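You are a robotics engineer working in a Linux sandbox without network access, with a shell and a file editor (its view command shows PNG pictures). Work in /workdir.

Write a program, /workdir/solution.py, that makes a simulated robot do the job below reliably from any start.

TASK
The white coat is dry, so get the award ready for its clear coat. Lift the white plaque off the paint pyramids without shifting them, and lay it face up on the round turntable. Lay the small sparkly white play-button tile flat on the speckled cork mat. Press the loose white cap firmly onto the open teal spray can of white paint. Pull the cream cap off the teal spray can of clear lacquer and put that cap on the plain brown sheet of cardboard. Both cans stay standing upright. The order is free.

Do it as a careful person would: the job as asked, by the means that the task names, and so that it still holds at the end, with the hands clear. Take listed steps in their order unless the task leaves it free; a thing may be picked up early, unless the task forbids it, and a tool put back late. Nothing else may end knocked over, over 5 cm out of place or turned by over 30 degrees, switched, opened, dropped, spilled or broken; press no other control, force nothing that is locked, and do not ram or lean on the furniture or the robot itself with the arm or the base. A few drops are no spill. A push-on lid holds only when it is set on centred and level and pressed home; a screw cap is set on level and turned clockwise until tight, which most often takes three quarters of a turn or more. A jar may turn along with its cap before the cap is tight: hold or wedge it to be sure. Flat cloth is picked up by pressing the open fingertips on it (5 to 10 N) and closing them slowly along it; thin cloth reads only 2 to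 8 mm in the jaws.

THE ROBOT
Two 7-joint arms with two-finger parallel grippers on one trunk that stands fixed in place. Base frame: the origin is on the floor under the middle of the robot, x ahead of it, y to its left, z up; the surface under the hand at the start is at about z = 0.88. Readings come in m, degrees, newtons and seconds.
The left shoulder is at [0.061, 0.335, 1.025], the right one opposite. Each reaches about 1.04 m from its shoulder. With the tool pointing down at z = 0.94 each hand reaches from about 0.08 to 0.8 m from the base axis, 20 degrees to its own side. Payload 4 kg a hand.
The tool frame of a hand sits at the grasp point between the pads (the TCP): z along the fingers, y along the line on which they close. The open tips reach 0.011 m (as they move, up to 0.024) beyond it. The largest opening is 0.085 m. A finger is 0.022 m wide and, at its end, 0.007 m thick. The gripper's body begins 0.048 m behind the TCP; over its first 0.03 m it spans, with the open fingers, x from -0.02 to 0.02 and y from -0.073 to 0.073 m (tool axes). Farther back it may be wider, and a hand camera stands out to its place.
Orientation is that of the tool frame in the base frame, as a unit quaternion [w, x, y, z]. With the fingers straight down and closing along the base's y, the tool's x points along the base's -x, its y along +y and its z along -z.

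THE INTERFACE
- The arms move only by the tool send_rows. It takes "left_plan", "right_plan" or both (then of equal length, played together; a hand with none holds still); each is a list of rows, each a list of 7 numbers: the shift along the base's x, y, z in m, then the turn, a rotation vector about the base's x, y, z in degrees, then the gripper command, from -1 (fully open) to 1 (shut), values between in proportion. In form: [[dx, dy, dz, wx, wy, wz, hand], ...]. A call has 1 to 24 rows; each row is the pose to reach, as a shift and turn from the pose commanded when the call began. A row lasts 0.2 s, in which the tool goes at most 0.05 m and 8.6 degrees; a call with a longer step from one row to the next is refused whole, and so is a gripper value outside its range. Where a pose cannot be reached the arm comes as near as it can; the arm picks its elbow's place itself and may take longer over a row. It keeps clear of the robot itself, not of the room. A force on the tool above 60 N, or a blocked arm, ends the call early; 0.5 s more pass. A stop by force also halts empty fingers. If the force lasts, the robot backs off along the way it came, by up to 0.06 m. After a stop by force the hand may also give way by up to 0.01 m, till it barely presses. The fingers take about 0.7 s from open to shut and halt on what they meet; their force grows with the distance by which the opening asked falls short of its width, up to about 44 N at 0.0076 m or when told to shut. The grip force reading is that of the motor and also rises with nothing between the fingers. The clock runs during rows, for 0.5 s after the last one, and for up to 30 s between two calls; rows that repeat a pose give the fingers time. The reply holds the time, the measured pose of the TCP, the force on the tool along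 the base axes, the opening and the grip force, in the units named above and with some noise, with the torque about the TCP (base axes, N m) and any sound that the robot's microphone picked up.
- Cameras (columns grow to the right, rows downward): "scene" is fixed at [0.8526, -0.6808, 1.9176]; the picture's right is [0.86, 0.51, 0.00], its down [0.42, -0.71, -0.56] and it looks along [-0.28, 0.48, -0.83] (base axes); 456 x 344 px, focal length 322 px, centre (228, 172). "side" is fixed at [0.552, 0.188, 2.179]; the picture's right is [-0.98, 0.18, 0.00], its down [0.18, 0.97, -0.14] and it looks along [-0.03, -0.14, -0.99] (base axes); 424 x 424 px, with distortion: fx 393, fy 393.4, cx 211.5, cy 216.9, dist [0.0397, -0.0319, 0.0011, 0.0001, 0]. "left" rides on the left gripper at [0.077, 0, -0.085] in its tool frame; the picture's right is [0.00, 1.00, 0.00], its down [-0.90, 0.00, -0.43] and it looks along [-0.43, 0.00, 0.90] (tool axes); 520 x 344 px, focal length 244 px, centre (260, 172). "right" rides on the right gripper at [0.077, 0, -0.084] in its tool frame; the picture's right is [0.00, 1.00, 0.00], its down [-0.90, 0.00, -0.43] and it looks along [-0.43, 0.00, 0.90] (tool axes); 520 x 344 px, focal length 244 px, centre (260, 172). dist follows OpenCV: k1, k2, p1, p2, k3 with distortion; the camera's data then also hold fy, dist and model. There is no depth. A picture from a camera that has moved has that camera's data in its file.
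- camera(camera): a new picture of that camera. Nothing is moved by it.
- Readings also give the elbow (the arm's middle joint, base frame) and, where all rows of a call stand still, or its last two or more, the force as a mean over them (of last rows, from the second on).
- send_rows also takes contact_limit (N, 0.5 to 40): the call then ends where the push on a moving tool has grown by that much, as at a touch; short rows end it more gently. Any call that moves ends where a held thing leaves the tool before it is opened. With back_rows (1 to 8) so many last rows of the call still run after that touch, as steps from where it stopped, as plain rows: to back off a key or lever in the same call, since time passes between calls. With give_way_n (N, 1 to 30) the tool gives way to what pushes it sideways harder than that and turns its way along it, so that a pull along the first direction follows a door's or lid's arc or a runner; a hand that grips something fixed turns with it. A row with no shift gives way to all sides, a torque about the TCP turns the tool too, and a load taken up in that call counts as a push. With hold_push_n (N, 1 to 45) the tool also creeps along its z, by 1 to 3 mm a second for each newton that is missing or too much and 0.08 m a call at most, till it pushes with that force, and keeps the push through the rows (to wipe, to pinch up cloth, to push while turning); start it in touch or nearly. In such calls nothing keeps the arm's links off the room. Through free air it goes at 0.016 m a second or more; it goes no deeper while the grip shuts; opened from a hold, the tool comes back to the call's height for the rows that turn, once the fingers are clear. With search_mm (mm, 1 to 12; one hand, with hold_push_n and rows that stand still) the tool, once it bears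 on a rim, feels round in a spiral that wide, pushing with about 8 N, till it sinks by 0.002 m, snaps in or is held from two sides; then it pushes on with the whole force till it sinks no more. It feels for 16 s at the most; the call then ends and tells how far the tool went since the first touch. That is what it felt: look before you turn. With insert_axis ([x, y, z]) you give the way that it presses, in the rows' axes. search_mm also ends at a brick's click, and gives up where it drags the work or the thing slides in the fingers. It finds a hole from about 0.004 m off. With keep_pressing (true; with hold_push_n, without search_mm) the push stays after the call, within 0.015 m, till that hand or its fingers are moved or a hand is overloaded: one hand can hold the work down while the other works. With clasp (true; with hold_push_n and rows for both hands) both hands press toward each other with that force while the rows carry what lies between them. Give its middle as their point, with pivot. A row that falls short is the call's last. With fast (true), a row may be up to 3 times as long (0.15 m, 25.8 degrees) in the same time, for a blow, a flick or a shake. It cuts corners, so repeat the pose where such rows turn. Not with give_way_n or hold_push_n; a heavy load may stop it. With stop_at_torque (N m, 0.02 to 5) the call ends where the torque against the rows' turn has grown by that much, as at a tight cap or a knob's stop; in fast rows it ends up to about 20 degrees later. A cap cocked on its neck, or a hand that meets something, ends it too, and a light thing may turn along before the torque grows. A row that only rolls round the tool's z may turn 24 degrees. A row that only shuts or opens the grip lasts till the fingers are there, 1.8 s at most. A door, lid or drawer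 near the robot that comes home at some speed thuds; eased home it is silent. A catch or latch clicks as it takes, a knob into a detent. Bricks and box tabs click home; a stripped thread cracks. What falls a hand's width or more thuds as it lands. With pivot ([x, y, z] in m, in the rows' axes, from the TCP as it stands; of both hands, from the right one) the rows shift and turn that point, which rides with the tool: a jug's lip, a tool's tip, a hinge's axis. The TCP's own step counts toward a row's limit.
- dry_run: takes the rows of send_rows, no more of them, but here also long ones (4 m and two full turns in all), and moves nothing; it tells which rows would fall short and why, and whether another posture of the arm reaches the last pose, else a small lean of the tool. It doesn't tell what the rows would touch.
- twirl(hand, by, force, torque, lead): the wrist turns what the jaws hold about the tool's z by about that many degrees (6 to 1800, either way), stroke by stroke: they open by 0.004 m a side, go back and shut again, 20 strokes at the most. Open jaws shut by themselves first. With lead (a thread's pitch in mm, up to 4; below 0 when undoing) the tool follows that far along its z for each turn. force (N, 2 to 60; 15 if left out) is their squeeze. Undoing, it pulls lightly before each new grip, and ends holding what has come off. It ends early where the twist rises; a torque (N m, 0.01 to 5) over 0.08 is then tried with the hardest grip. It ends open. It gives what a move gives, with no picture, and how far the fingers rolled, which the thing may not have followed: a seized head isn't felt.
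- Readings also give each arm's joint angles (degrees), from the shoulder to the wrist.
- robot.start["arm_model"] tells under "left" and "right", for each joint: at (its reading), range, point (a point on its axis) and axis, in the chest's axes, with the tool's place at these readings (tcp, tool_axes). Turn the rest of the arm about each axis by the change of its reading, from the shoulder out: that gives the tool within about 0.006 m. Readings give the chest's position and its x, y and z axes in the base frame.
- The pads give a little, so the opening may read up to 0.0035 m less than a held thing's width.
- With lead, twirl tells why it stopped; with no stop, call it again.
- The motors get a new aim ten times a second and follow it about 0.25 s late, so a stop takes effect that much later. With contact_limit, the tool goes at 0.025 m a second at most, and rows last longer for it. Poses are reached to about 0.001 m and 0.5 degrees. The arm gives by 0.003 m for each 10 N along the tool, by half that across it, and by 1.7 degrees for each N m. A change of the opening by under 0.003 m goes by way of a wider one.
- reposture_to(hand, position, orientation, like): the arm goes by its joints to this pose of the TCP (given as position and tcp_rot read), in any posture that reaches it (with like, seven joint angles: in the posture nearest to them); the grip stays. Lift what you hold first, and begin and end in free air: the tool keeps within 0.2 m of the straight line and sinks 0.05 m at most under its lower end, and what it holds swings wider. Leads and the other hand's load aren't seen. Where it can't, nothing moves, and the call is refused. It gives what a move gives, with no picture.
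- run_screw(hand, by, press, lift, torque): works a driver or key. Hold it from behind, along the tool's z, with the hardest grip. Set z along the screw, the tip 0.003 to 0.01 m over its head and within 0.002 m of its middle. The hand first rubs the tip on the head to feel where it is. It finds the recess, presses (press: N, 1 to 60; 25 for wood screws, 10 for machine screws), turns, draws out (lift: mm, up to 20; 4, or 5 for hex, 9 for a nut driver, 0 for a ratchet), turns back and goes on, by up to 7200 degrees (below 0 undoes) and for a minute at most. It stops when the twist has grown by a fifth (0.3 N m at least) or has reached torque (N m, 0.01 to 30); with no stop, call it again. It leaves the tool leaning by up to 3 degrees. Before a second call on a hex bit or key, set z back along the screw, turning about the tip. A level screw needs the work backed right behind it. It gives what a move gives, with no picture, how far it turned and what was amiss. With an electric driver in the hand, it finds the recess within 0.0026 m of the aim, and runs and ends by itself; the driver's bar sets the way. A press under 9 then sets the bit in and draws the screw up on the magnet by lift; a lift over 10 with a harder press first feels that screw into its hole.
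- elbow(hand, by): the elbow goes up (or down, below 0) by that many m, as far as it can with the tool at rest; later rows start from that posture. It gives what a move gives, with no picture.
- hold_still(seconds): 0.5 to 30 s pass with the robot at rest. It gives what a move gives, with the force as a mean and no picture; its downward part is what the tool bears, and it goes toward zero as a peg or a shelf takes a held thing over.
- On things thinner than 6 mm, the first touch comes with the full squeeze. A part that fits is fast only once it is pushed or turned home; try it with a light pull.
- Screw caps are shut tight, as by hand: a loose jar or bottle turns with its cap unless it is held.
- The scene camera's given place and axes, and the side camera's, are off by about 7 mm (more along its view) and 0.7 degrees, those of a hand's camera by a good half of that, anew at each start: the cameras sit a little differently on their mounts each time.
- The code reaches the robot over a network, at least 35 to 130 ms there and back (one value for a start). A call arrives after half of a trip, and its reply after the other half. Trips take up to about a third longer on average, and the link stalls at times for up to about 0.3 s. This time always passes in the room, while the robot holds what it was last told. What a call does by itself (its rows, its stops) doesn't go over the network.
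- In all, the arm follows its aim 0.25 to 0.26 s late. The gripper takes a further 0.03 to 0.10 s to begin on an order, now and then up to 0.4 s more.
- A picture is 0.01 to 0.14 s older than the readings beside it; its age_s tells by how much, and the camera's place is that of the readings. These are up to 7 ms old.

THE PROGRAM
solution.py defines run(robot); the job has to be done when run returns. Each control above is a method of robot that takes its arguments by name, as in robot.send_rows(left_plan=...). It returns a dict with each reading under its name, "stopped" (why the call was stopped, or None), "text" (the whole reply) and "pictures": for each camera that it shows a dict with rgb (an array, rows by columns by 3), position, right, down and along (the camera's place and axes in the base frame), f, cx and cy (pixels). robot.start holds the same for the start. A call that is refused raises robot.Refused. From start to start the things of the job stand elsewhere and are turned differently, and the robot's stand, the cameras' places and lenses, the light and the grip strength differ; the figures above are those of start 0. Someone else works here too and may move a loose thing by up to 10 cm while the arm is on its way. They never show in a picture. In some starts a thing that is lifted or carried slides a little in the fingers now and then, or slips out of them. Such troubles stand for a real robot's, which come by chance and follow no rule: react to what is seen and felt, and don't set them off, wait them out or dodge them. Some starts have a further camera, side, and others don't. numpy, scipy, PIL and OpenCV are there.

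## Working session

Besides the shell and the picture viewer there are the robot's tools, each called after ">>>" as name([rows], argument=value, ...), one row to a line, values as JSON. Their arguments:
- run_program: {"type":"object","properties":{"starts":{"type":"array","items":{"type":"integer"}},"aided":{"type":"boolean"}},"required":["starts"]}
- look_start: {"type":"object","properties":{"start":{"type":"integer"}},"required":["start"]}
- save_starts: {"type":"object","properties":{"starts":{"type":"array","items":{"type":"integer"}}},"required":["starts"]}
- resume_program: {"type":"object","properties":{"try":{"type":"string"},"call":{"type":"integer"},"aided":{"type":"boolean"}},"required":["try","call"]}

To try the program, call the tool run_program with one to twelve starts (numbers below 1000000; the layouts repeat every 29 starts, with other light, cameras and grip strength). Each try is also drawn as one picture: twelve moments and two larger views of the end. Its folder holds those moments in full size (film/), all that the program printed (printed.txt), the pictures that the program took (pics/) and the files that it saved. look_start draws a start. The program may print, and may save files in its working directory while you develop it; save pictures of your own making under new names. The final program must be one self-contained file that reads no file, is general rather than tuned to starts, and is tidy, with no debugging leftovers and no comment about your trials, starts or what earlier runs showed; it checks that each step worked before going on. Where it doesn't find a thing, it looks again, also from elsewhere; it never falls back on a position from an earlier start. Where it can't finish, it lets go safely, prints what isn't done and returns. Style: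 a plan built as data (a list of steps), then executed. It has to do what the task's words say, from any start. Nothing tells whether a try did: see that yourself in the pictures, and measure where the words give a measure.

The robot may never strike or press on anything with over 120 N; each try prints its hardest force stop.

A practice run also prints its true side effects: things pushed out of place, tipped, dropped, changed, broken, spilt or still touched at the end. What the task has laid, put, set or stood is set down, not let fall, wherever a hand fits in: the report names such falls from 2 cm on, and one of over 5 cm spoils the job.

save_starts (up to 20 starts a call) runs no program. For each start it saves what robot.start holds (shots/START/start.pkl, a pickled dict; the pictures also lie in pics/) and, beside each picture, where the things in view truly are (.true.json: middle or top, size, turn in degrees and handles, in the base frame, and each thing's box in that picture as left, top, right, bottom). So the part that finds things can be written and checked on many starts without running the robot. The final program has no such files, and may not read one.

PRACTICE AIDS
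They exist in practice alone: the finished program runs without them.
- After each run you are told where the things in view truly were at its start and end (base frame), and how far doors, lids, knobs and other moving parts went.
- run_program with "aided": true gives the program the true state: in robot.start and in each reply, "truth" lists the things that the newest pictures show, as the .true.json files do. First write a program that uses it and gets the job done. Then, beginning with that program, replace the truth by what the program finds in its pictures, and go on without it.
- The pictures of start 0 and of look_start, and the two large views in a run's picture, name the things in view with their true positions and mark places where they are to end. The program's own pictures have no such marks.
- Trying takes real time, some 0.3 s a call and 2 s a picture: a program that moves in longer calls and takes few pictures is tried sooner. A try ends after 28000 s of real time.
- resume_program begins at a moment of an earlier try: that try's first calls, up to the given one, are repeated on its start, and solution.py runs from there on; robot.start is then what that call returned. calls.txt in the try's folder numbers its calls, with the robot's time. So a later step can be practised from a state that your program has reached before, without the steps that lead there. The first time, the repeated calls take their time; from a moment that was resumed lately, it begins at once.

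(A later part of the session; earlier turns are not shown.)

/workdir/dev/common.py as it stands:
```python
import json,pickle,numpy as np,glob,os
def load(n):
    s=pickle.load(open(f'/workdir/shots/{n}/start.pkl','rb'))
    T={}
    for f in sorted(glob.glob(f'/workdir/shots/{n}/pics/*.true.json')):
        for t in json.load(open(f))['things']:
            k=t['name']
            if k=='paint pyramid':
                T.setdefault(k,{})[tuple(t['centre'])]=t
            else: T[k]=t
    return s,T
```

View /workdir/dev/m_scene_0.png

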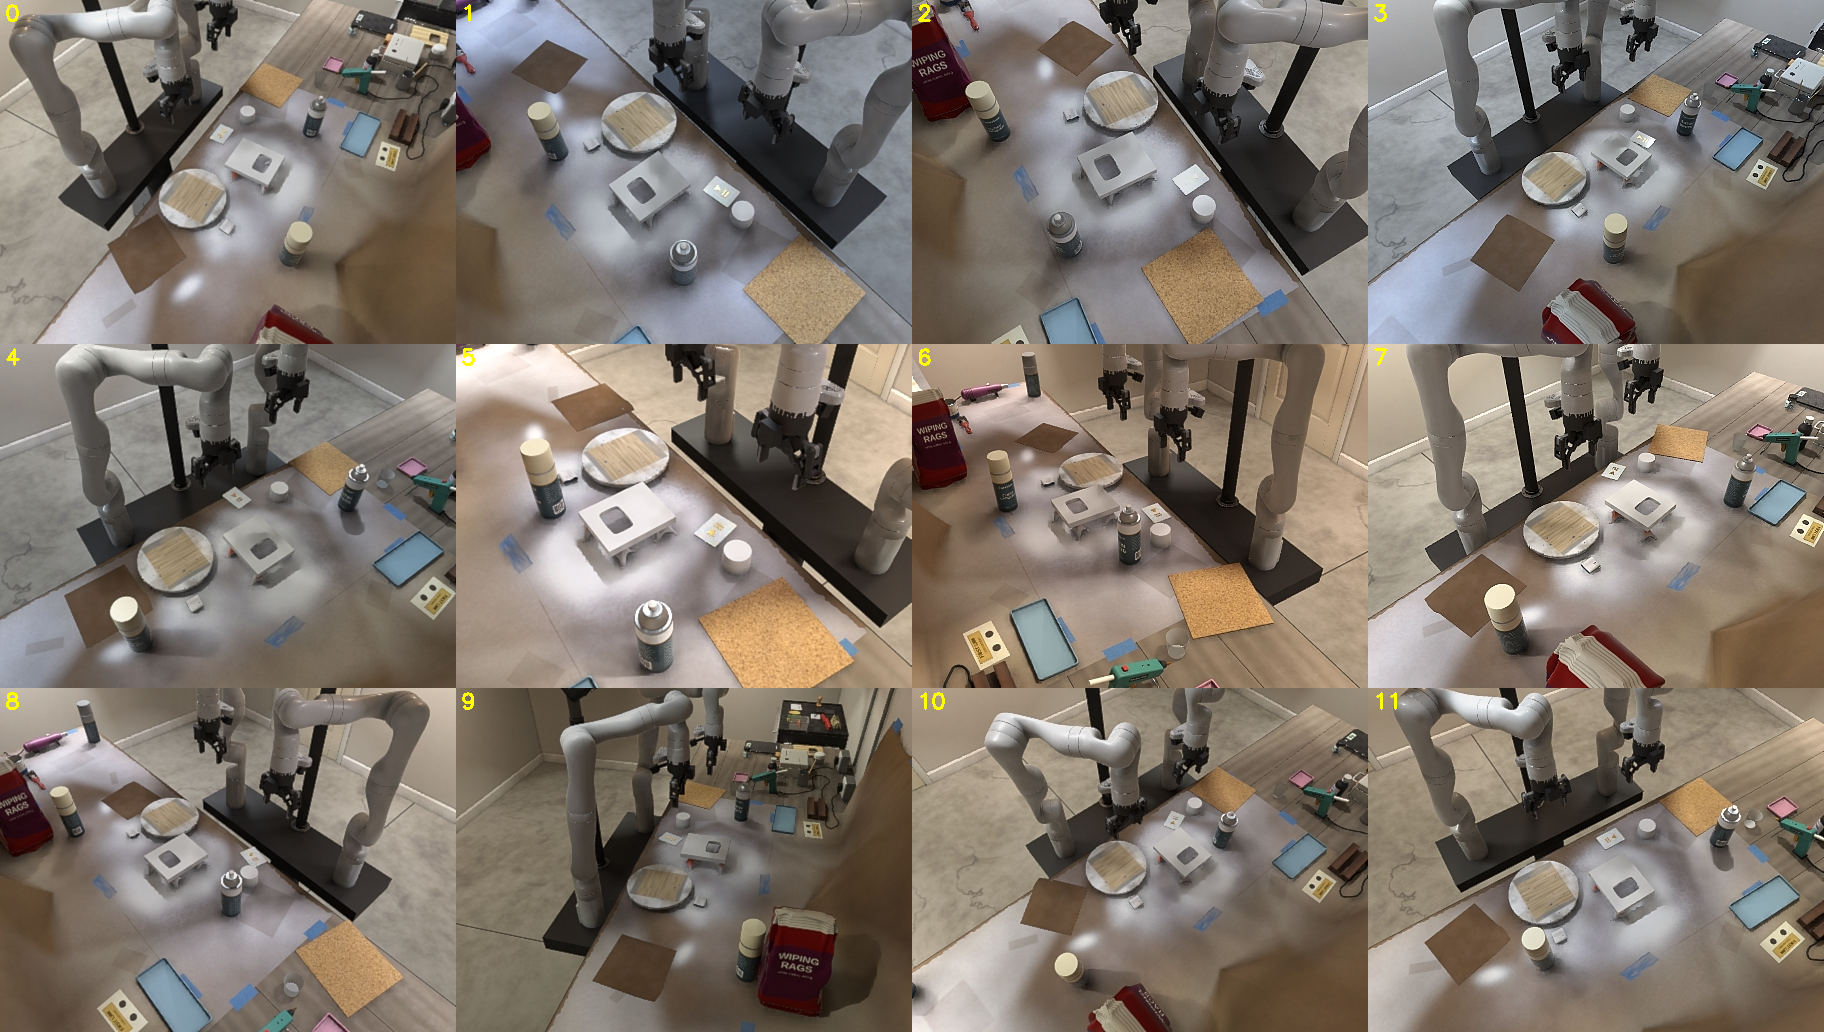

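View /workdir/dev/m_scene_12.png

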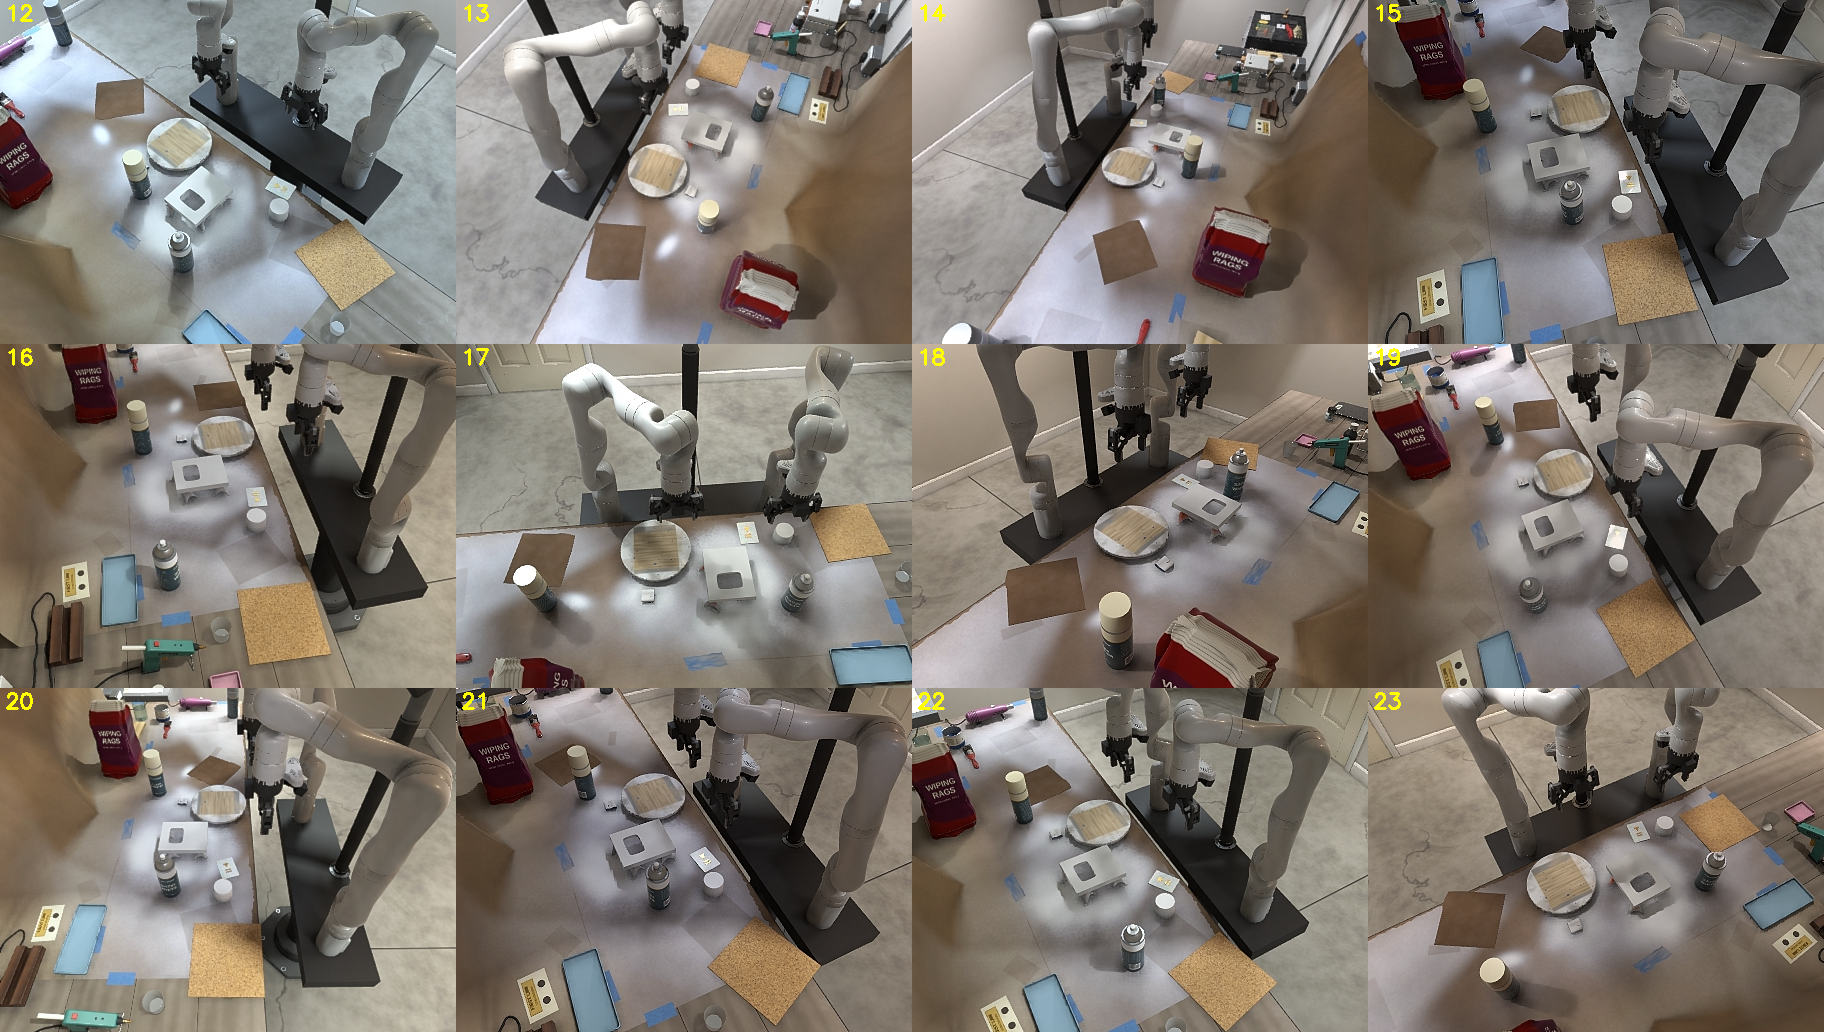

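```bash
cd /workdir/dev; python3 -c "
from common import *
for n in range(40):
    s,T=load(n)
    def c(k):
        t=T.get(k)
        if t is None: return '      --      '
        p=t.get('centre',t.get('top')); return '%.3f,%6.3f'%(p[0],p[1])
    caps=set()
    for f in sorted(glob.glob(f'/workdir/shots/{n}/pics/*.true.json')):
        for t in json.load(open(f))['things']:
            if t['name']=='spray can cap' and t['centre'][2]<1: caps.add(tuple(t['centre']))
    pq=T['painted plaque']
    print(n,len(s['pictures']),'plq',c('painted plaque'),pq['centre'][2],int(pq['yaw']),'tt',c('turntable'),'tile',c('opal play button'),int(T['opal play button']['yaw']) if 'opal play button' in T else None,'mat',c('cork mat'),'W',c('white paint spray can'),'L',c('lacquer spray can'),'cb',c('cardboard scrap'),'cap',[x[:2] for x in caps])
"
```

```text
0 4 plq 0.589,-0.023 0.936 -90 tt 0.460,-0.250 tile 0.390, 0.070 -90 mat 0.437, 0.451 W 0.705, 0.265 L 0.848,-0.271 cb 0.433,-0.489 cap [(0.44, 0.2)]
1 4 plq 0.539, 0.027 0.936 -90 tt 0.410,-0.200 tile 0.374, 0.151 101 mat 0.411, 0.504 W 0.618, 0.269 L 0.668,-0.277 cb 0.489,-0.617 cap [(0.39, 0.25)]
2 4 plq 0.539,-0.023 0.936 -90 tt 0.410,-0.250 tile 0.361, 0.097 7 mat 0.499, 0.366 W 0.751, 0.115 L 0.794,-0.326 cb 0.435,-0.563 cap [(0.39, 0.2)]
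3 4 plq 0.539,-0.023 0.936 -90 tt 0.410,-0.250 tile 0.524, 0.139 6 mat 0.407, 0.429 W 0.624, 0.298 L 0.762,-0.325 cb 0.511,-0.533 cap [(0.39, 0.2)]
4 4 plq 0.489,-0.023 0.936 -90 tt 0.360,-0.250 tile 0.256, 0.071 6 mat 0.335, 0.466 W 0.521, 0.370 L 0.524,-0.460 cb 0.363,-0.486 cap [(0.34, 0.2)]
5 4 plq 0.589,-0.023 0.936 -90 tt 0.460,-0.250 tile 0.415, 0.094 -166 mat 0.502, 0.391 W 0.714, 0.286 L 0.707,-0.197 cb 0.404,-0.549 cap [(0.44, 0.2)]
6 4 plq 0.539,-0.023 0.936 -90 tt 0.410,-0.250 tile 0.327, 0.074 89 mat 0.382, 0.480 W 0.509, 0.218 L 0.741,-0.218 cb 0.439,-0.612 cap [(0.39, 0.2)]
7 4 plq 0.439, 0.077 0.936 -90 tt 0.310,-0.150 tile 0.218, 0.197 109 mat 0.280, 0.533 W 0.629, 0.357 L 0.502,-0.479 cb 0.306,-0.467 cap [(0.29, 0.3)]
8 4 plq 0.589,-0.073 0.936 -90 tt 0.460,-0.300 tile 0.349, 0.082 78 mat 0.442, 0.577 W 0.570, 0.199 L 0.784,-0.495 cb 0.506,-0.534 cap [(0.44, 0.15)]
9 4 plq 0.439,-0.023 0.936 -90 tt 0.310,-0.250 tile 0.264, 0.076 -19 mat 0.297, 0.496 W 0.541, 0.322 L 0.668,-0.545 cb 0.339,-0.596 cap [(0.29, 0.2)]
10 4 plq 0.489,-0.023 0.936 -90 tt 0.360,-0.250 tile 0.330, 0.092 114 mat 0.347, 0.389 W 0.538, 0.161 L 0.605,-0.595 cb 0.330,-0.523 cap [(0.34, 0.2)]
11 4 plq 0.589, 0.027 0.936 -90 tt 0.460,-0.200 tile 0.390, 0.120 -90 mat 0.446, 0.509 W 0.620, 0.454 L 0.664,-0.312 cb 0.474,-0.488 cap [(0.44, 0.25)]
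12 4 plq 0.589, 0.027 0.936 -90 tt 0.460,-0.200 tile 0.355, 0.193 100 mat 0.440, 0.514 W 0.779, 0.141 L 0.687,-0.154 cb 0.446,-0.557 cap [(0.44, 0.25)]
13 4 plq 0.539, 0.027 0.936 -90 tt 0.410,-0.200 tile 0.370, 0.122 24 mat 0.470, 0.460 W 0.719, 0.221 L 0.670,-0.343 cb 0.399,-0.553 cap [(0.39, 0.25)]
14 4 plq 0.539,-0.023 0.936 -90 tt 0.410,-0.250 tile 0.328, 0.086 -163 mat 0.372, 0.585 W 0.372, 0.304 L 0.678,-0.180 cb 0.551,-0.625 cap [(0.39, 0.2)]
15 4 plq 0.539,-0.073 0.936 -90 tt 0.410,-0.300 tile 0.328, 0.053 79 mat 0.381, 0.367 W 0.539, 0.125 L 0.753,-0.317 cb 0.430,-0.737 cap [(0.39, 0.15)]
16 4 plq 0.589,-0.023 0.936 -90 tt 0.460,-0.250 tile 0.408, 0.078 -96 mat 0.453, 0.555 W 0.744, 0.366 L 0.771,-0.252 cb 0.420,-0.554 cap [(0.44, 0.2)]
17 4 plq 0.439, 0.077 0.936 -90 tt 0.310,-0.150 tile 0.261, 0.181 0 mat 0.287, 0.541 W 0.534, 0.272 L 0.466,-0.506 cb 0.297,-0.548 cap [(0.29, 0.3)]
18 4 plq 0.539,-0.023 0.936 -90 tt 0.410,-0.250 tile 0.366, 0.109 -1 mat 0.383, 0.414 W 0.546, 0.148 L 0.668,-0.575 cb 0.373,-0.569 cap [(0.39, 0.2)]
19 4 plq 0.539,-0.023 0.936 -90 tt 0.410,-0.250 tile 0.340, 0.091 51 mat 0.396, 0.403 W 0.680, 0.203 L 0.604,-0.550 cb 0.395,-0.631 cap [(0.39, 0.2)]
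20 4 plq 0.589,-0.023 0.936 -90 tt 0.460,-0.250 tile 0.424, 0.088 107 mat 0.428, 0.430 W 0.623, 0.183 L 0.735,-0.352 cb 0.485,-0.519 cap [(0.44, 0.2)]
21 4 plq 0.539,-0.073 0.936 -90 tt 0.410,-0.300 tile 0.361, 0.037 99 mat 0.378, 0.441 W 0.562, 0.124 L 0.630,-0.428 cb 0.650,-0.643 cap [(0.39, 0.15)]
22 4 plq 0.539, 0.027 0.936 -90 tt 0.410,-0.200 tile 0.332, 0.150 123 mat 0.367, 0.540 W 0.570, 0.370 L 0.643,-0.372 cb 0.522,-0.537 cap [(0.39, 0.25)]
23 4 plq 0.489,-0.073 0.936 -90 tt 0.360,-0.300 tile 0.300, 0.060 -11 mat 0.420, 0.360 W 0.604, 0.137 L 0.596,-0.597 cb 0.322,-0.624 cap [(0.34, 0.15)]
24 4 plq 0.439, 0.077 0.936 -90 tt 0.310,-0.150 tile 0.289, 0.177 88 mat 0.274, 0.587 W 0.611, 0.389 L 0.615,-0.495 cb 0.389,-0.602 cap [(0.29, 0.3)]
25 4 plq 0.539,-0.023 0.936 -90 tt 0.410,-0.250 tile 0.347, 0.094 118 mat 0.470, 0.410 W 0.568, 0.173 L 0.794,-0.251 cb 0.388,-0.556 cap [(0.39, 0.2)]
26 4 plq 0.589,-0.023 0.936 -90 tt 0.460,-0.250 tile 0.426, 0.100 60 mat 0.483, 0.364 W 0.720, 0.208 L 0.651,-0.625 cb 0.463,-0.677 cap [(0.44, 0.2)]
27 4 plq 0.589,-0.023 0.936 -90 tt 0.460,-0.250 tile 0.377, 0.102 -150 mat 0.574, 0.387 W 0.610, 0.186 L 0.621,-0.499 cb 0.417,-0.517 cap [(0.44, 0.2)]
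28 4 plq 0.489,-0.073 0.936 -90 tt 0.360,-0.300 tile 0.262, 0.049 -13 mat 0.330, 0.459 W 0.449, 0.128 L 0.672,-0.626 cb 0.428,-0.683 cap [(0.34, 0.15)]
29 4 plq 0.589,-0.023 0.936 -90 tt 0.460,-0.250 tile 0.390, 0.070 -90 mat 0.437, 0.451 W 0.705, 0.265 L 0.848,-0.271 cb 0.433,-0.489 cap [(0.44, 0.2)]
30 4 plq 0.539, 0.027 0.936 -90 tt 0.410,-0.200 tile 0.374, 0.151 101 mat 0.411, 0.504 W 0.618, 0.269 L 0.668,-0.277 cb 0.489,-0.617 cap [(0.39, 0.25)]
31 4 plq 0.539,-0.023 0.936 -90 tt 0.410,-0.250 tile 0.361, 0.097 7 mat 0.499, 0.366 W 0.751, 0.115 L 0.794,-0.326 cb 0.435,-0.563 cap [(0.39, 0.2)]
32 4 plq 0.539,-0.023 0.936 -90 tt 0.410,-0.250 tile 0.524, 0.139 6 mat 0.407, 0.429 W 0.624, 0.298 L 0.762,-0.325 cb 0.511,-0.533 cap [(0.39, 0.2)]
33 4 plq 0.489,-0.023 0.936 -90 tt 0.360,-0.250 tile 0.256, 0.071 6 mat 0.335, 0.466 W 0.521, 0.370 L 0.524,-0.460 cb 0.363,-0.486 cap [(0.34, 0.2)]
34 4 plq 0.589,-0.023 0.936 -90 tt 0.460,-0.250 tile 0.415, 0.094 -166 mat 0.502, 0.391 W 0.714, 0.286 L 0.707,-0.197 cb 0.404,-0.549 cap [(0.44, 0.2)]
35 4 plq 0.539,-0.023 0.936 -90 tt 0.410,-0.250 tile 0.327, 0.074 89 mat 0.382, 0.480 W 0.509, 0.218 L 0.741,-0.218 cb 0.439,-0.612 cap [(0.39, 0.2)]
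36 4 plq 0.439, 0.077 0.936 -90 tt 0.310,-0.150 tile 0.218, 0.197 109 mat 0.280, 0.533 W 0.629, 0.357 L 0.502,-0.479 cb 0.306,-0.467 cap [(0.29, 0.3)]
37 4 plq 0.589,-0.073 0.936 -90 tt 0.460,-0.300 tile 0.349, 0.082 78 mat 0.442, 0.577 W 0.570, 0.199 L 0.784,-0.495 cb 0.506,-0.534 cap [(0.44, 0.15)]
38 4 plq 0.439,-0.023 0.936 -90 tt 0.310,-0.250 tile 0.264, 0.076 -19 mat 0.297, 0.496 W 0.541, 0.322 L 0.668,-0.545 cb 0.339,-0.596 cap [(0.29, 0.2)]
39 4 plq 0.489,-0.023 0.936 -90 tt 0.360,-0.250 tile 0.330, 0.092 114 mat 0.347, 0.389 W 0.538, 0.161 L 0.605,-0.595 cb 0.330,-0.523 cap [(0.34, 0.2)]
```

```bash
cd /workdir/dev; cat > lib0.py <<'E'
import numpy as np, cv2, time, pickle
from scipy.spatial.transform import Rotation as Rot
def q2R(q): return Rot.from_quat([q[1],q[2],q[3],q[0]]).as_matrix()
def R2q(R):
    x,y,z,w=Rot.from_matrix(R).as_quat(); return [float(w),float(x),float(y),float(z)]
DOWN=np.diag([-1.,1,-1])
def Rz(a): return Rot.from_euler('z',a,degrees=True).as_matrix()
def Ry(a): return Rot.from_euler('y',a,degrees=True).as_matrix()
def Rx(a): return Rot.from_euler('x',a,degrees=True).as_matrix()
class B:
    def __init__(s,robot):
        s.r=robot; s.last=robot.start; s.g={'left':-1.,'right':-1.}; s.truth={}
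        s.note(robot.start)
    def note(s,o):
        if 'left_position' in o: s.last=o
        for t in (o.get('truth') or []):
            if isinstance(t,dict):
                k=t['name']
                if k=='spray can cap': k='capL' if t['centre'][2]>1.0 else 'capW'
                s.truth[k]=t
        return o
    def p(s,h): return np.array(s.last[h+'_position'])
    def R(s,h): return q2R(s.last[h+'_tcp_rot'])
    def show(s,h,tag=''):
        o=s.last
        print(tag,h,'t',o['time'],'p',o[h+'_position'],'q',o[h+'_tcp_rot'],'F',o[h+'_force'],'T',o[h+'_wrist_torque'],'op',o[h+'_opening'],'gf',o[h+'_grasp_force'],'J',o[h+'_joint angles'],'el',o[h+'_elbow'],'stop',o['stopped'])
    def move(s,h,p=None,R=None,g=None,step=0.04,astep=7,hold=0,**kw):
        p0,R0=s.p(h),s.R(h)
        p=p0 if p is None else np.array(p,float); R=R0 if R is None else R
        if g is not None: s.g[h]=g
        d=p-p0; w=Rot.from_matrix(R@R0.T).as_rotvec(degrees=True)
        n=max(1,int(np.ceil(max(np.linalg.norm(d)/step,np.linalg.norm(w)/astep))))
        rows=[i/n for i in range(1,n+1)]+[1]*hold
        base=0
        for k in range(0,len(rows),24):
            ch=rows[k:k+24]
            o=s.note(s.r.send_rows(**{h+'_plan':[[*map(float,d*(f-base)),*map(float,w*(f-base)),s.g[h]] for f in ch]},**kw))
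            base=ch[-1]
            if o['stopped']: print('STOP',o['stopped']); break
        return o
    def cam(s,c):
        o=s.note(s.r.camera(camera=c)); return o['pictures'][c]
E
cat > e1.py <<'E'
def run(robot):
    b=B(robot)
    print([m for m in dir(robot) if not m.startswith('_')])
    print(type(robot.start.get('truth')), str(robot.start.get('truth'))[:600])
    t0=time.time()
    o=b.move('left',[0.35,0.35,1.25]); print(time.time()-t0, o.keys(), list(o['pictures'])); print(o['text'])
    o=b.move('right',[0.62,-0.023,1.06],Ry(25)@DOWN); b.show('right')
    t0=time.time(); o=robot.camera(camera='right'); print(time.time()-t0,o.keys(), o['text'])
    b.move('right',[0.62,-0.023,1.0],DOWN); b.cam('right')
    b.move('right',[0.50,-0.023,1.0],DOWN); b.cam('right')
    b.move('right',[0.40,-0.023,1.0],Ry(-35)@DOWN); b.cam('right')
    b.move('right',[0.45,-0.25,1.1],Ry(20)@DOWN); b.cam('right')
    b.move('right',[0.70,-0.27,1.12],Ry(-20)@DOWN); b.cam('right');b.show('right')
    b.move('right',[0.70,-0.27,1.03],Ry(-55)@DOWN); b.cam('right');b.show('right')
    b.move('left',[0.41,0.15,1.0],DOWN); b.cam('left')
    b.move('left',[0.60,0.265,1.14],DOWN); b.cam('left')
    b.move('left',[0.705,0.265,1.14],DOWN); b.cam('left')
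    b.move('left',[0.58,0.265,1.14],DOWN)
    b.move('left',[0.58,0.265,1.05],Ry(-55)@DOWN); b.cam('left');b.show('left')
    print(robot.dry_run(left_plan=[[0,-0.9,0,0,0,0,-1]]))
E
cat lib0.py e1.py > ../solution.py
```

```text
(no output)
```

>>> run_program(starts=[0], aided=true)

```text
start 0: the program ran to its end; ended at 31 s after 25 calls; force stops 0; side effects: none; picture: runs/003_start0/film.png
truly, at the start (base frame, m): painted plaque middle [0.589, -0.023, 0.936], turned -90.0 degrees; turntable top [0.46, -0.25, 0.909], turned -90.0 degrees; opal play button middle [0.39, 0.07, 0.883], turned -90.0 degrees; cork mat top [0.437, 0.451, 0.885], turned 84.0 degrees; white paint spray can middle [0.705, 0.265, 0.97], turned -105.0 degrees; lacquer spray can middle [0.848, -0.271, 0.97], turned 62.0 degrees; cardboard scrap middle [0.433, -0.489, 0.881], turned 158.0 degrees; turntable plate middle [0.46, -0.25, 0.902], turned to 0.0 degrees (shut 0.0, open 360.0); paint pyramid middle [0.543, -0.085, 0.903], turned -79.0 degrees; spray can cap middle [0.44, 0.2, 0.905], turned -90.0 degrees; paint pyramid middle [0.526, 0.02, 0.903], turned -91.0 degrees; paint pyramid middle [0.667, -0.084, 0.903], turned -82.0 degrees; white paint nozzle middle [0.705, 0.265, 1.072], slid to -0.0 (shut 0.0, open 0.003); used tape loop middle [0.621, -0.284, 0.888], turned -95.0 degrees; paint pyramid middle [0.648, 0.03, 0.903], turned -52.0 degrees
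truly, at the end (base frame, m): painted plaque middle [0.589, -0.023, 0.936], turned -90.0 degrees; turntable top [0.46, -0.25, 0.909], turned -90.0 degrees; opal play button middle [0.39, 0.07, 0.883], turned -90.0 degrees; cork mat top [0.437, 0.451, 0.885], turned 84.0 degrees; white paint spray can middle [0.705, 0.265, 0.97], turned -105.0 degrees; lacquer spray can middle [0.848, -0.271, 0.97], turned 62.0 degrees; cardboard scrap middle [0.433, -0.489, 0.881], turned 158.0 degrees; white paint nozzle middle [0.705, 0.265, 1.072], slid to -0.0 (shut 0.0, open 0.003); spray can cap middle [0.848, -0.271, 1.061], turned 62.0 degrees; used tape loop middle [0.621, -0.284, 0.888], turned -95.0 degrees; spray can cap middle [0.44, 0.2, 0.905], turned -90.0 degrees; paint pyramid middle [0.667, -0.084, 0.903], turned -82.0 degrees; turntable plate middle [0.46, -0.25, 0.902], turned to 0.0 degrees (shut 0.0, open 360.0); paint pyramid middle [0.543, -0.085, 0.903], turned -79.0 degrees; paint pyramid middle [0.648, 0.03, 0.903], turned -52.0 degrees; cork mat middle [0.437, 0.451, 0.882], turned 85.0 degrees
truly, parts that move: turntable plate turns from 0 (shut) to 360 (open) degrees: 0 at the start, 0 to 0 on the way, 0 at the end; white paint nozzle slides from 0 (shut) to 3 (open) mm: -0 at the start, -0 to -0 on the way, -0 at the end
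left hand would fall short': 'row 1 (row 1: the arm would meet the other arm; short by 0.446 m and 0.0 degrees; no clear posture reaches the last pose from here)', 'truth': [{'name': 'painted plaque', 'centre': [0.589, -0.023, 0.936], 'size': [0.146, 0.178, 0.019], 'yaw': -90.0, 'tilt': 0, 'foot_top_z': [0.927, 0.946]}, {'name': 'turntable', 'top': [0.46, -0.25, 0.909], 'size': [0.17, 0.17], 'yaw': -90.0}, {'name': 'opal play button', 'centre': [0.39, 0.07, 0.883], 'size': [0.09, 0.065, 0.006], 'yaw': -90.0, 'tilt': 0, 'foot_top_z': [0.88, 0.886]}, {'name': 'cork mat', 'top': [0.437, 0.451, 0.885], 'size': [0.22, 0.21], 'yaw': 84.0}, {'name': 'white paint spray can', 'centre': [0.705, 0.265, 0.97], 'size': [0.066, 0.066, 0.181], 'yaw': -105.0, 'tilt': 0, 'foot_top_z': [0.88, 1.061]}, {'name': 'lacquer spray can', 'centre': [0.848, -0.271, 0.97], 'size': [0.066, 0.066, 0.181], 'yaw': 62.0, 'tilt': 0, 'foot_top_z': [0.88, 1.061]}, {'name': 'cardboard scrap', 'centre': [0.433, -0.489, 0.881], 'size': [0.208, 0.2, 0.001], 'yaw': 158.0, 'tilt': 0, 'foot_top_z': [0.88, 0.881]}, {'name': 'white paint nozzle', 'centre': [0.705, 0.265, 1.072], 'handles': [[0.705, 0.265, 1.078]], 'moves': 'slides', 'axis': [0.0, 0.0, -1.0], 'now': -0.0, 'shut_open': [0.0, 0.003]}, {'name': 'spray can cap', 'centre': [0.848, -0.271, 1.061], 'size': [0.063, 0.063, 0.05], 'yaw': 62.0, 'tilt': 0, 'foot_top_z': [1.036, 1.086]}, {'name': 'used tape loop', 'centre': [0.621, -0.284, 0.888], 'size': [0.04, 0.042, 0.016], 'yaw': -95.0, 'tilt': 0, 'foot_top_z': [0.88, 0.896]}, {'name': 'spray can cap', 'centre': [0.44, 0.2, 0.905], 'size': [0.063, 0.063, 0.05], 'yaw': -90.0, 'tilt': 0, 'foot_top_z': [0.88, 0.93]}, {'name': 'paint pyramid', 'centre': [0.667, -0.084, 0.903], 'size': [0.06, 0.063, 0.047], 'yaw':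 -82.0, 'tilt': 0, 'foot_top_z': [0.88, 0.927]}, {'name': 'turntable plate', 'centre': [0.46, -0.25, 0.902], 'handles': [[0.34, -0.25, 0.903]], 'moves': 'turns', 'axis': [0.0, 0.0, 1.0], 'pivot': [0.46, -0.25, 0.9], 'now': 0.0, 'shut_open': [0.0, 360.0]}, {'name': 'paint pyramid', 'centre': [0.543, -0.085, 0.903], 'size': [0.06, 0.063, 0.047], 'yaw': -79.0, 'tilt': 0, 'foot_top_z': [0.88, 0.927]}, {'name': 'paint pyramid', 'centre': [0.648, 0.03, 0.903], 'size': [0.06, 0.063, 0.047], 'yaw': -52.0, 'tilt': 0, 'foot_top_z': [0.88, 0.927]}, {'name': 'cork mat', 'centre': [0.437, 0.451, 0.882], 'size': [0.23, 0.22, 0.005], 'yaw': 85.0, 'tilt': 0, 'foot_top_z': [0.88, 0.885]}], 'pictures': {}}
```

```bash
cd /workdir/runs/003_start0; ls . pics film; cut -c1-900 printed.txt; cat calls.txt | cut -c1-200
```

```text
.:
calls.txt
film
film.png
pics
printed.txt
solution.py

film:
00_0s.png
01_6s.png
02_6s.png
03_11s.png
04_11s.png
05_16s.png
06_16s.png
07_21s.png
08_21s.png
09_27s.png
10_27s.png
11_31s.png

pics:
000_left.json
000_left.png
000_right.json
000_right.png
000_scene.json
000_scene.png
000_side.json
000_side.png
004_right.json
004_right.png
006_right.json
006_right.png
008_right.json
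008_right.png
011_right.json
011_right.png
013_right.json
013_right.png
016_right.json
016_right.png
018_right.json
018_right.png
021_left.json
021_left.png
023_left.json
023_left.png
025_left.json
025_left.png
029_left.json
029_left.png
['Refused', 'start']
<class 'list'> [{'name': 'painted plaque', 'centre': [0.589, -0.023, 0.936], 'size': [0.146, 0.178, 0.019], 'yaw': -90.0, 'tilt': 0, 'foot_top_z': [0.927, 0.946]}, {'name': 'turntable', 'top': [0.46, -0.25, 0.909], 'size': [0.17, 0.17], 'yaw': -90.0}, {'name': 'opal play button', 'centre': [0.39, 0.07, 0.883], 'size': [0.09, 0.065, 0.006], 'yaw': -90.0, 'tilt': 0, 'foot_top_z': [0.88, 0.886]}, {'name': 'cork mat', 'top': [0.437, 0.451, 0.885], 'size': [0.22, 0.21], 'yaw': 84.0}, {'name': 'white paint spray can', 'centre': [0.705, 0.265, 0.97], 'size': [0.066, 0.066, 0.181], 'yaw': -105.0, 'tilt': 0, 'foot_to
3.8935387134552 dict_keys(['stopped', 'text', 'time', 'left_position', 'left_tcp_rot', 'left_force', 'left_wrist_torque', 'left_opening', 'left_grasp_force', 'left_joint angles', 'left_elbow', 'right_position', 'right_tcp_rot', 'right_force', 'right_wrist_torque', 'right_opening', 'right_grasp_force', 'right_joint angles', 'right_elbow', "left joints allow a turn about the tool's z of", 'chest position', 'chest axes', 'truth', 'pictures']) []
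time: 4.0
left_position: [0.3519, 0.3489, 1.251]
left_tcp_rot: [0.001, 0.001, 1.0, -0.003]
left_force: [0.5, -0.4, -0.2]
left_wrist_torque: [0.04, 0.01, 0.02]
left_opening: 0.085
left_grasp_force: 0.0
left_joint angles: [-70.4, 20.4, -102.8, 67.1, 21.9, 115.7, 156.8]
left_elbow: [0.095, 0.4665, 1.4207]
right_position: [0.3543, -0.1266, 1.172]
right_tcp_rot: [0.0, 0.0, 1.0, 0.0]
right_force: [-0.1, -0.3, 0.5]
right_wrist_torque: [0.0, -0.01, 0.01]
right_opening: 0.0851
right_grasp_force: 0.2
right_joint angles: [27.7, 6.5, -8.0, 76.5, 1.0, 97.0, 144.5]
right_elbow: [0.1033, -0.313, 1.4458]
left joints allow a turn about the tool's z of: [20.0, -350.0]
chest position: [0.0001, -0.0, 1.025]
chest axes: [[1.0, 0.0, 0.0], [0.0, 1.0, 0.0], [0.0, 0.0, 1.0]]
 right t 5.8 p [0.5221, -0.0613, 1.1005] q [-0.131, -0.001, 0.991, 0.007] F [0.7, 0.3, 0.5] T [-0.02, 0.02, 0.0] op 0.0851 gf 0.1 J [24.0, 45.6, -7.3, 30.0, -3.1, 117.3, 149.3] el [0.3352, -0.2135, 1.3207] stop None
1.0141661167144775 dict_keys(['stopped', 'text', 'taken', 'truth', 'pictures']) taken
 right t 16.1 p [0.7003, -0.2713, 1.1204] q [0.169, 0.0, 0.986, -0.002] F [-0.3, -0.6, -1.3] T [0.04, -0.02, 0.02] op 0.0851 gf 0.1 J [6.5, 32.7, 0.7, 51.2, 1.9, 76.7, 173.8] el [0.2871, -0.3093, 1.3783] stop None
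 right t 18.7 p [0.698, -0.2672, 1.0304] q [0.464, 0.002, 0.886, 0.0] F [0.9, 0.0, -0.1] T [-0.01, -0.03, 0.01] op 0.0851 gf 0.1 J [30.9, 22.8, 29.1, 111.0, 26.6, -7.1, 142.4] el [0.2043, -0.2483, 1.4121] stop None
 left t 30.4 p [0.5792, 0.2653, 1.0487] q [0.46, 0.003, 0.888, -0.001] F [0.1, 0.2, 0.2] T [-0.03, 0.02, -0.01] op 0.085 gf 0.0 J [-14.5, 8.0, -30.6, 126.3, 116.4, 16.8, 56.9] el [0.1131, 0.3499, 1.4447] stop None
{'stopped': None, 'text': 'left hand would fall short: row 1 (row 1: the arm would meet the other arm; short by 0.446 m and 0.0 degrees; no clear posture reaches the last pose from here)', 'left hand would fall short': 'row 1 (row 1: the arm would meet the other arm; short by 0.446 m and 0.0 degrees; no clear posture reaches the last pose from here)', 'truth': [{'name': 'painted plaque', 'centre': [0.589, -0.023, 0.936], 'size': [0.146, 0.178, 0.019], 'yaw': -90.0, 'tilt': 0, 'foot_top_z': [0.927, 0.946]}, {'name': 'turntable', 'top': [0.46, -0.25, 0.909], 'size': [0.17, 0.17], 'yaw': -90.0}, {'name': 'opal play button', 'centre': [0.39, 0.07, 0.883], 'size': [0.09, 0.065, 0.006], 'yaw': -90.0, 'tilt': 0, 'foot_top_z': [0.88, 0.886]}, {'name': 'cork mat', 'top': [0.437, 0.451, 0.885], 'size': [0.22, 0.21], 'yaw': 84.0}, {'name': 'white paint spray can', 'centre': [0.705, 0.265, 0.97], 's
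1 4.0 s send_rows
2 5.8 s send_rows
3 6.0 s camera
4 7.5 s send_rows
5 7.7 s camera
6 9.1 s send_rows
7 9.2 s camera
8 11.1 s send_rows
9 11.2 s camera
10 13.8 s send_rows
11 13.9 s camera
12 16.1 s send_rows
13 16.3 s camera
14 18.7 s send_rows
15 18.9 s camera
16 21.3 s send_rows
17 21.4 s camera
18 23.5 s send_rows
19 23.7 s camera
20 25.4 s send_rows
21 25.6 s camera
22 26.9 s send_rows
23 30.4 s send_rows
24 30.6 s camera
25 30.7 s dry_run
```

```bash
cd /workdir/dev; cat > mont.py <<'E'
import sys,cv2,glob,numpy as np,os
def mont(files,out,cols=3,scale=1.0):
    ims=[]
    for f in files:
        im=cv2.imread(f); im=cv2.resize(im,None,fx=scale,fy=scale,interpolation=cv2.INTER_CUBIC)
        cv2.putText(im,os.path.basename(f)[:-4],(5,18),0,0.55,(0,255,255),1,cv2.LINE_AA); ims.append(im)
    H=max(i.shape[0] for i in ims); W=max(i.shape[1] for i in ims)
    rows=(len(ims)+cols-1)//cols
    m=np.zeros((rows*H,cols*W,3),np.uint8)
    for k,i in enumerate(ims): m[k//cols*H:k//cols*H+i.shape[0],k%cols*W:k%cols*W+i.shape[1]]=i
    cv2.imwrite(out,m)
if __name__=='__main__':
    mont(sys.argv[3:],'/workdir/dev/m.png',int(sys.argv[1]),float(sys.argv[2]))
E
python3 mont.py 3 1.15 ../runs/003_start0/pics/0{04,06,08,11,13,16,18,21,23,25,29}*.png
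```

```text
(no output)
```

View /workdir/dev/m.png

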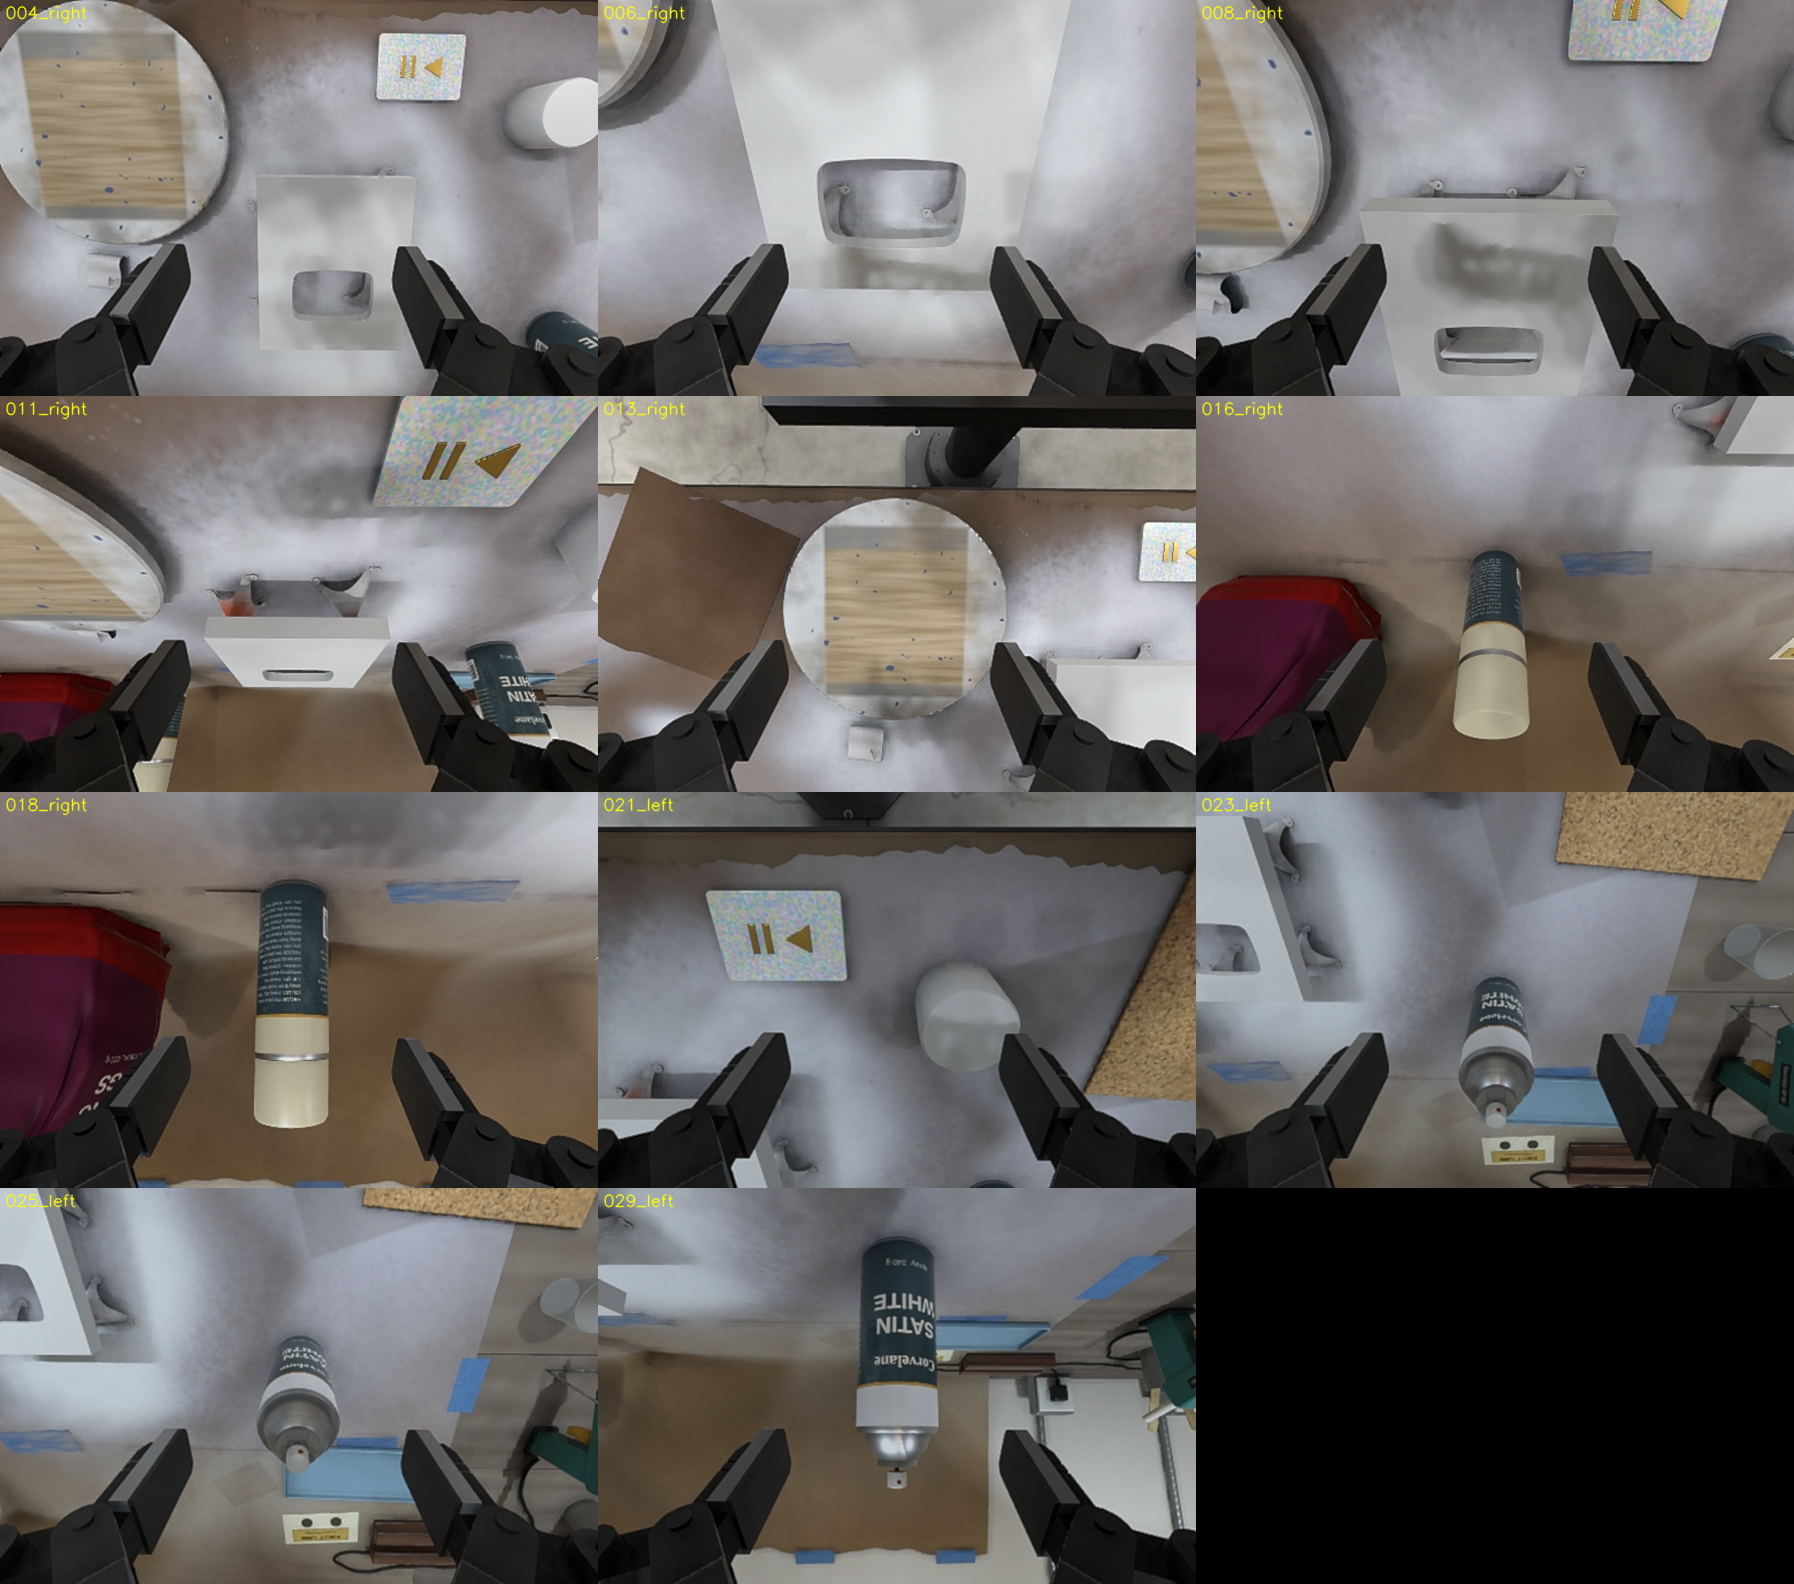

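```bash
cd /workdir/dev; cat >> common.py <<'E'
import cv2
def loadpic(f):
    c=json.load(open(f[:-4]+'.json')); c={k:(np.array(v) if isinstance(v,list) else v) for k,v in c.items()}
    c['rgb']=cv2.imread(f)[...,::-1].copy(); return c
def proj(c,P):
    d=np.asarray(P,float)-c['position']; z=d@c['along']; x=d@c['right']/z; y=d@c['down']/z
    if c.get('dist') is not None:
        k1,k2,p1,p2,k3=c['dist']; r2=x*x+y*y; k=1+r2*(k1+r2*(k2+r2*k3))
        x,y=x*k+2*p1*x*y+p2*(r2+2*x*x),y*k+p1*(r2+2*y*y)+2*p2*x*y
    return np.stack([c['f']*x+c['cx'],c.get('fy',c['f'])*y+c['cy']],-1)
def ortho(c,x0,x1,y0,y1,z,res=0.0005):
    X,Y=np.meshgrid(np.arange(x0,x1,res),np.arange(y0,y1,res),indexing='ij')
    uv=proj(c,np.stack([X,Y,np.full_like(X,z)],-1)).astype(np.float32)
    return cv2.remap(c['rgb'],uv[...,0]-0.5,uv[...,1]-0.5,cv2.INTER_CUBIC)
E
python3 -c "
from common import *
ims=[]
for f in ['004','006','008']:
    c=loadpic('../runs/003_start0/pics/%s_right.png'%f)
    o=ortho(c,0.589-0.12,0.589+0.12,-0.023-0.1,-0.023+0.1,0.946,0.0004)
    for k in range(0,600,25): o[k,:8]=(255,0,0)
    for k in range(0,500,25): o[:8,k]=(255,0,0)
    ims.append(o)
cv2.imwrite('m.png',np.hstack(ims)[...,::-1])
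"; cat ../runs/003_start0/pics/006_right.json
```

```text
{"position": [0.5436, -0.0217, 1.0854], "right": [0.0063, 1.0, -0.0052], "down": [0.901, -0.0034, 0.4337], "along": [0.4337, -0.0074, -0.901], "f": 243.9, "cx": 260.0, "cy": 172.0, "age_s": 0.052}
```

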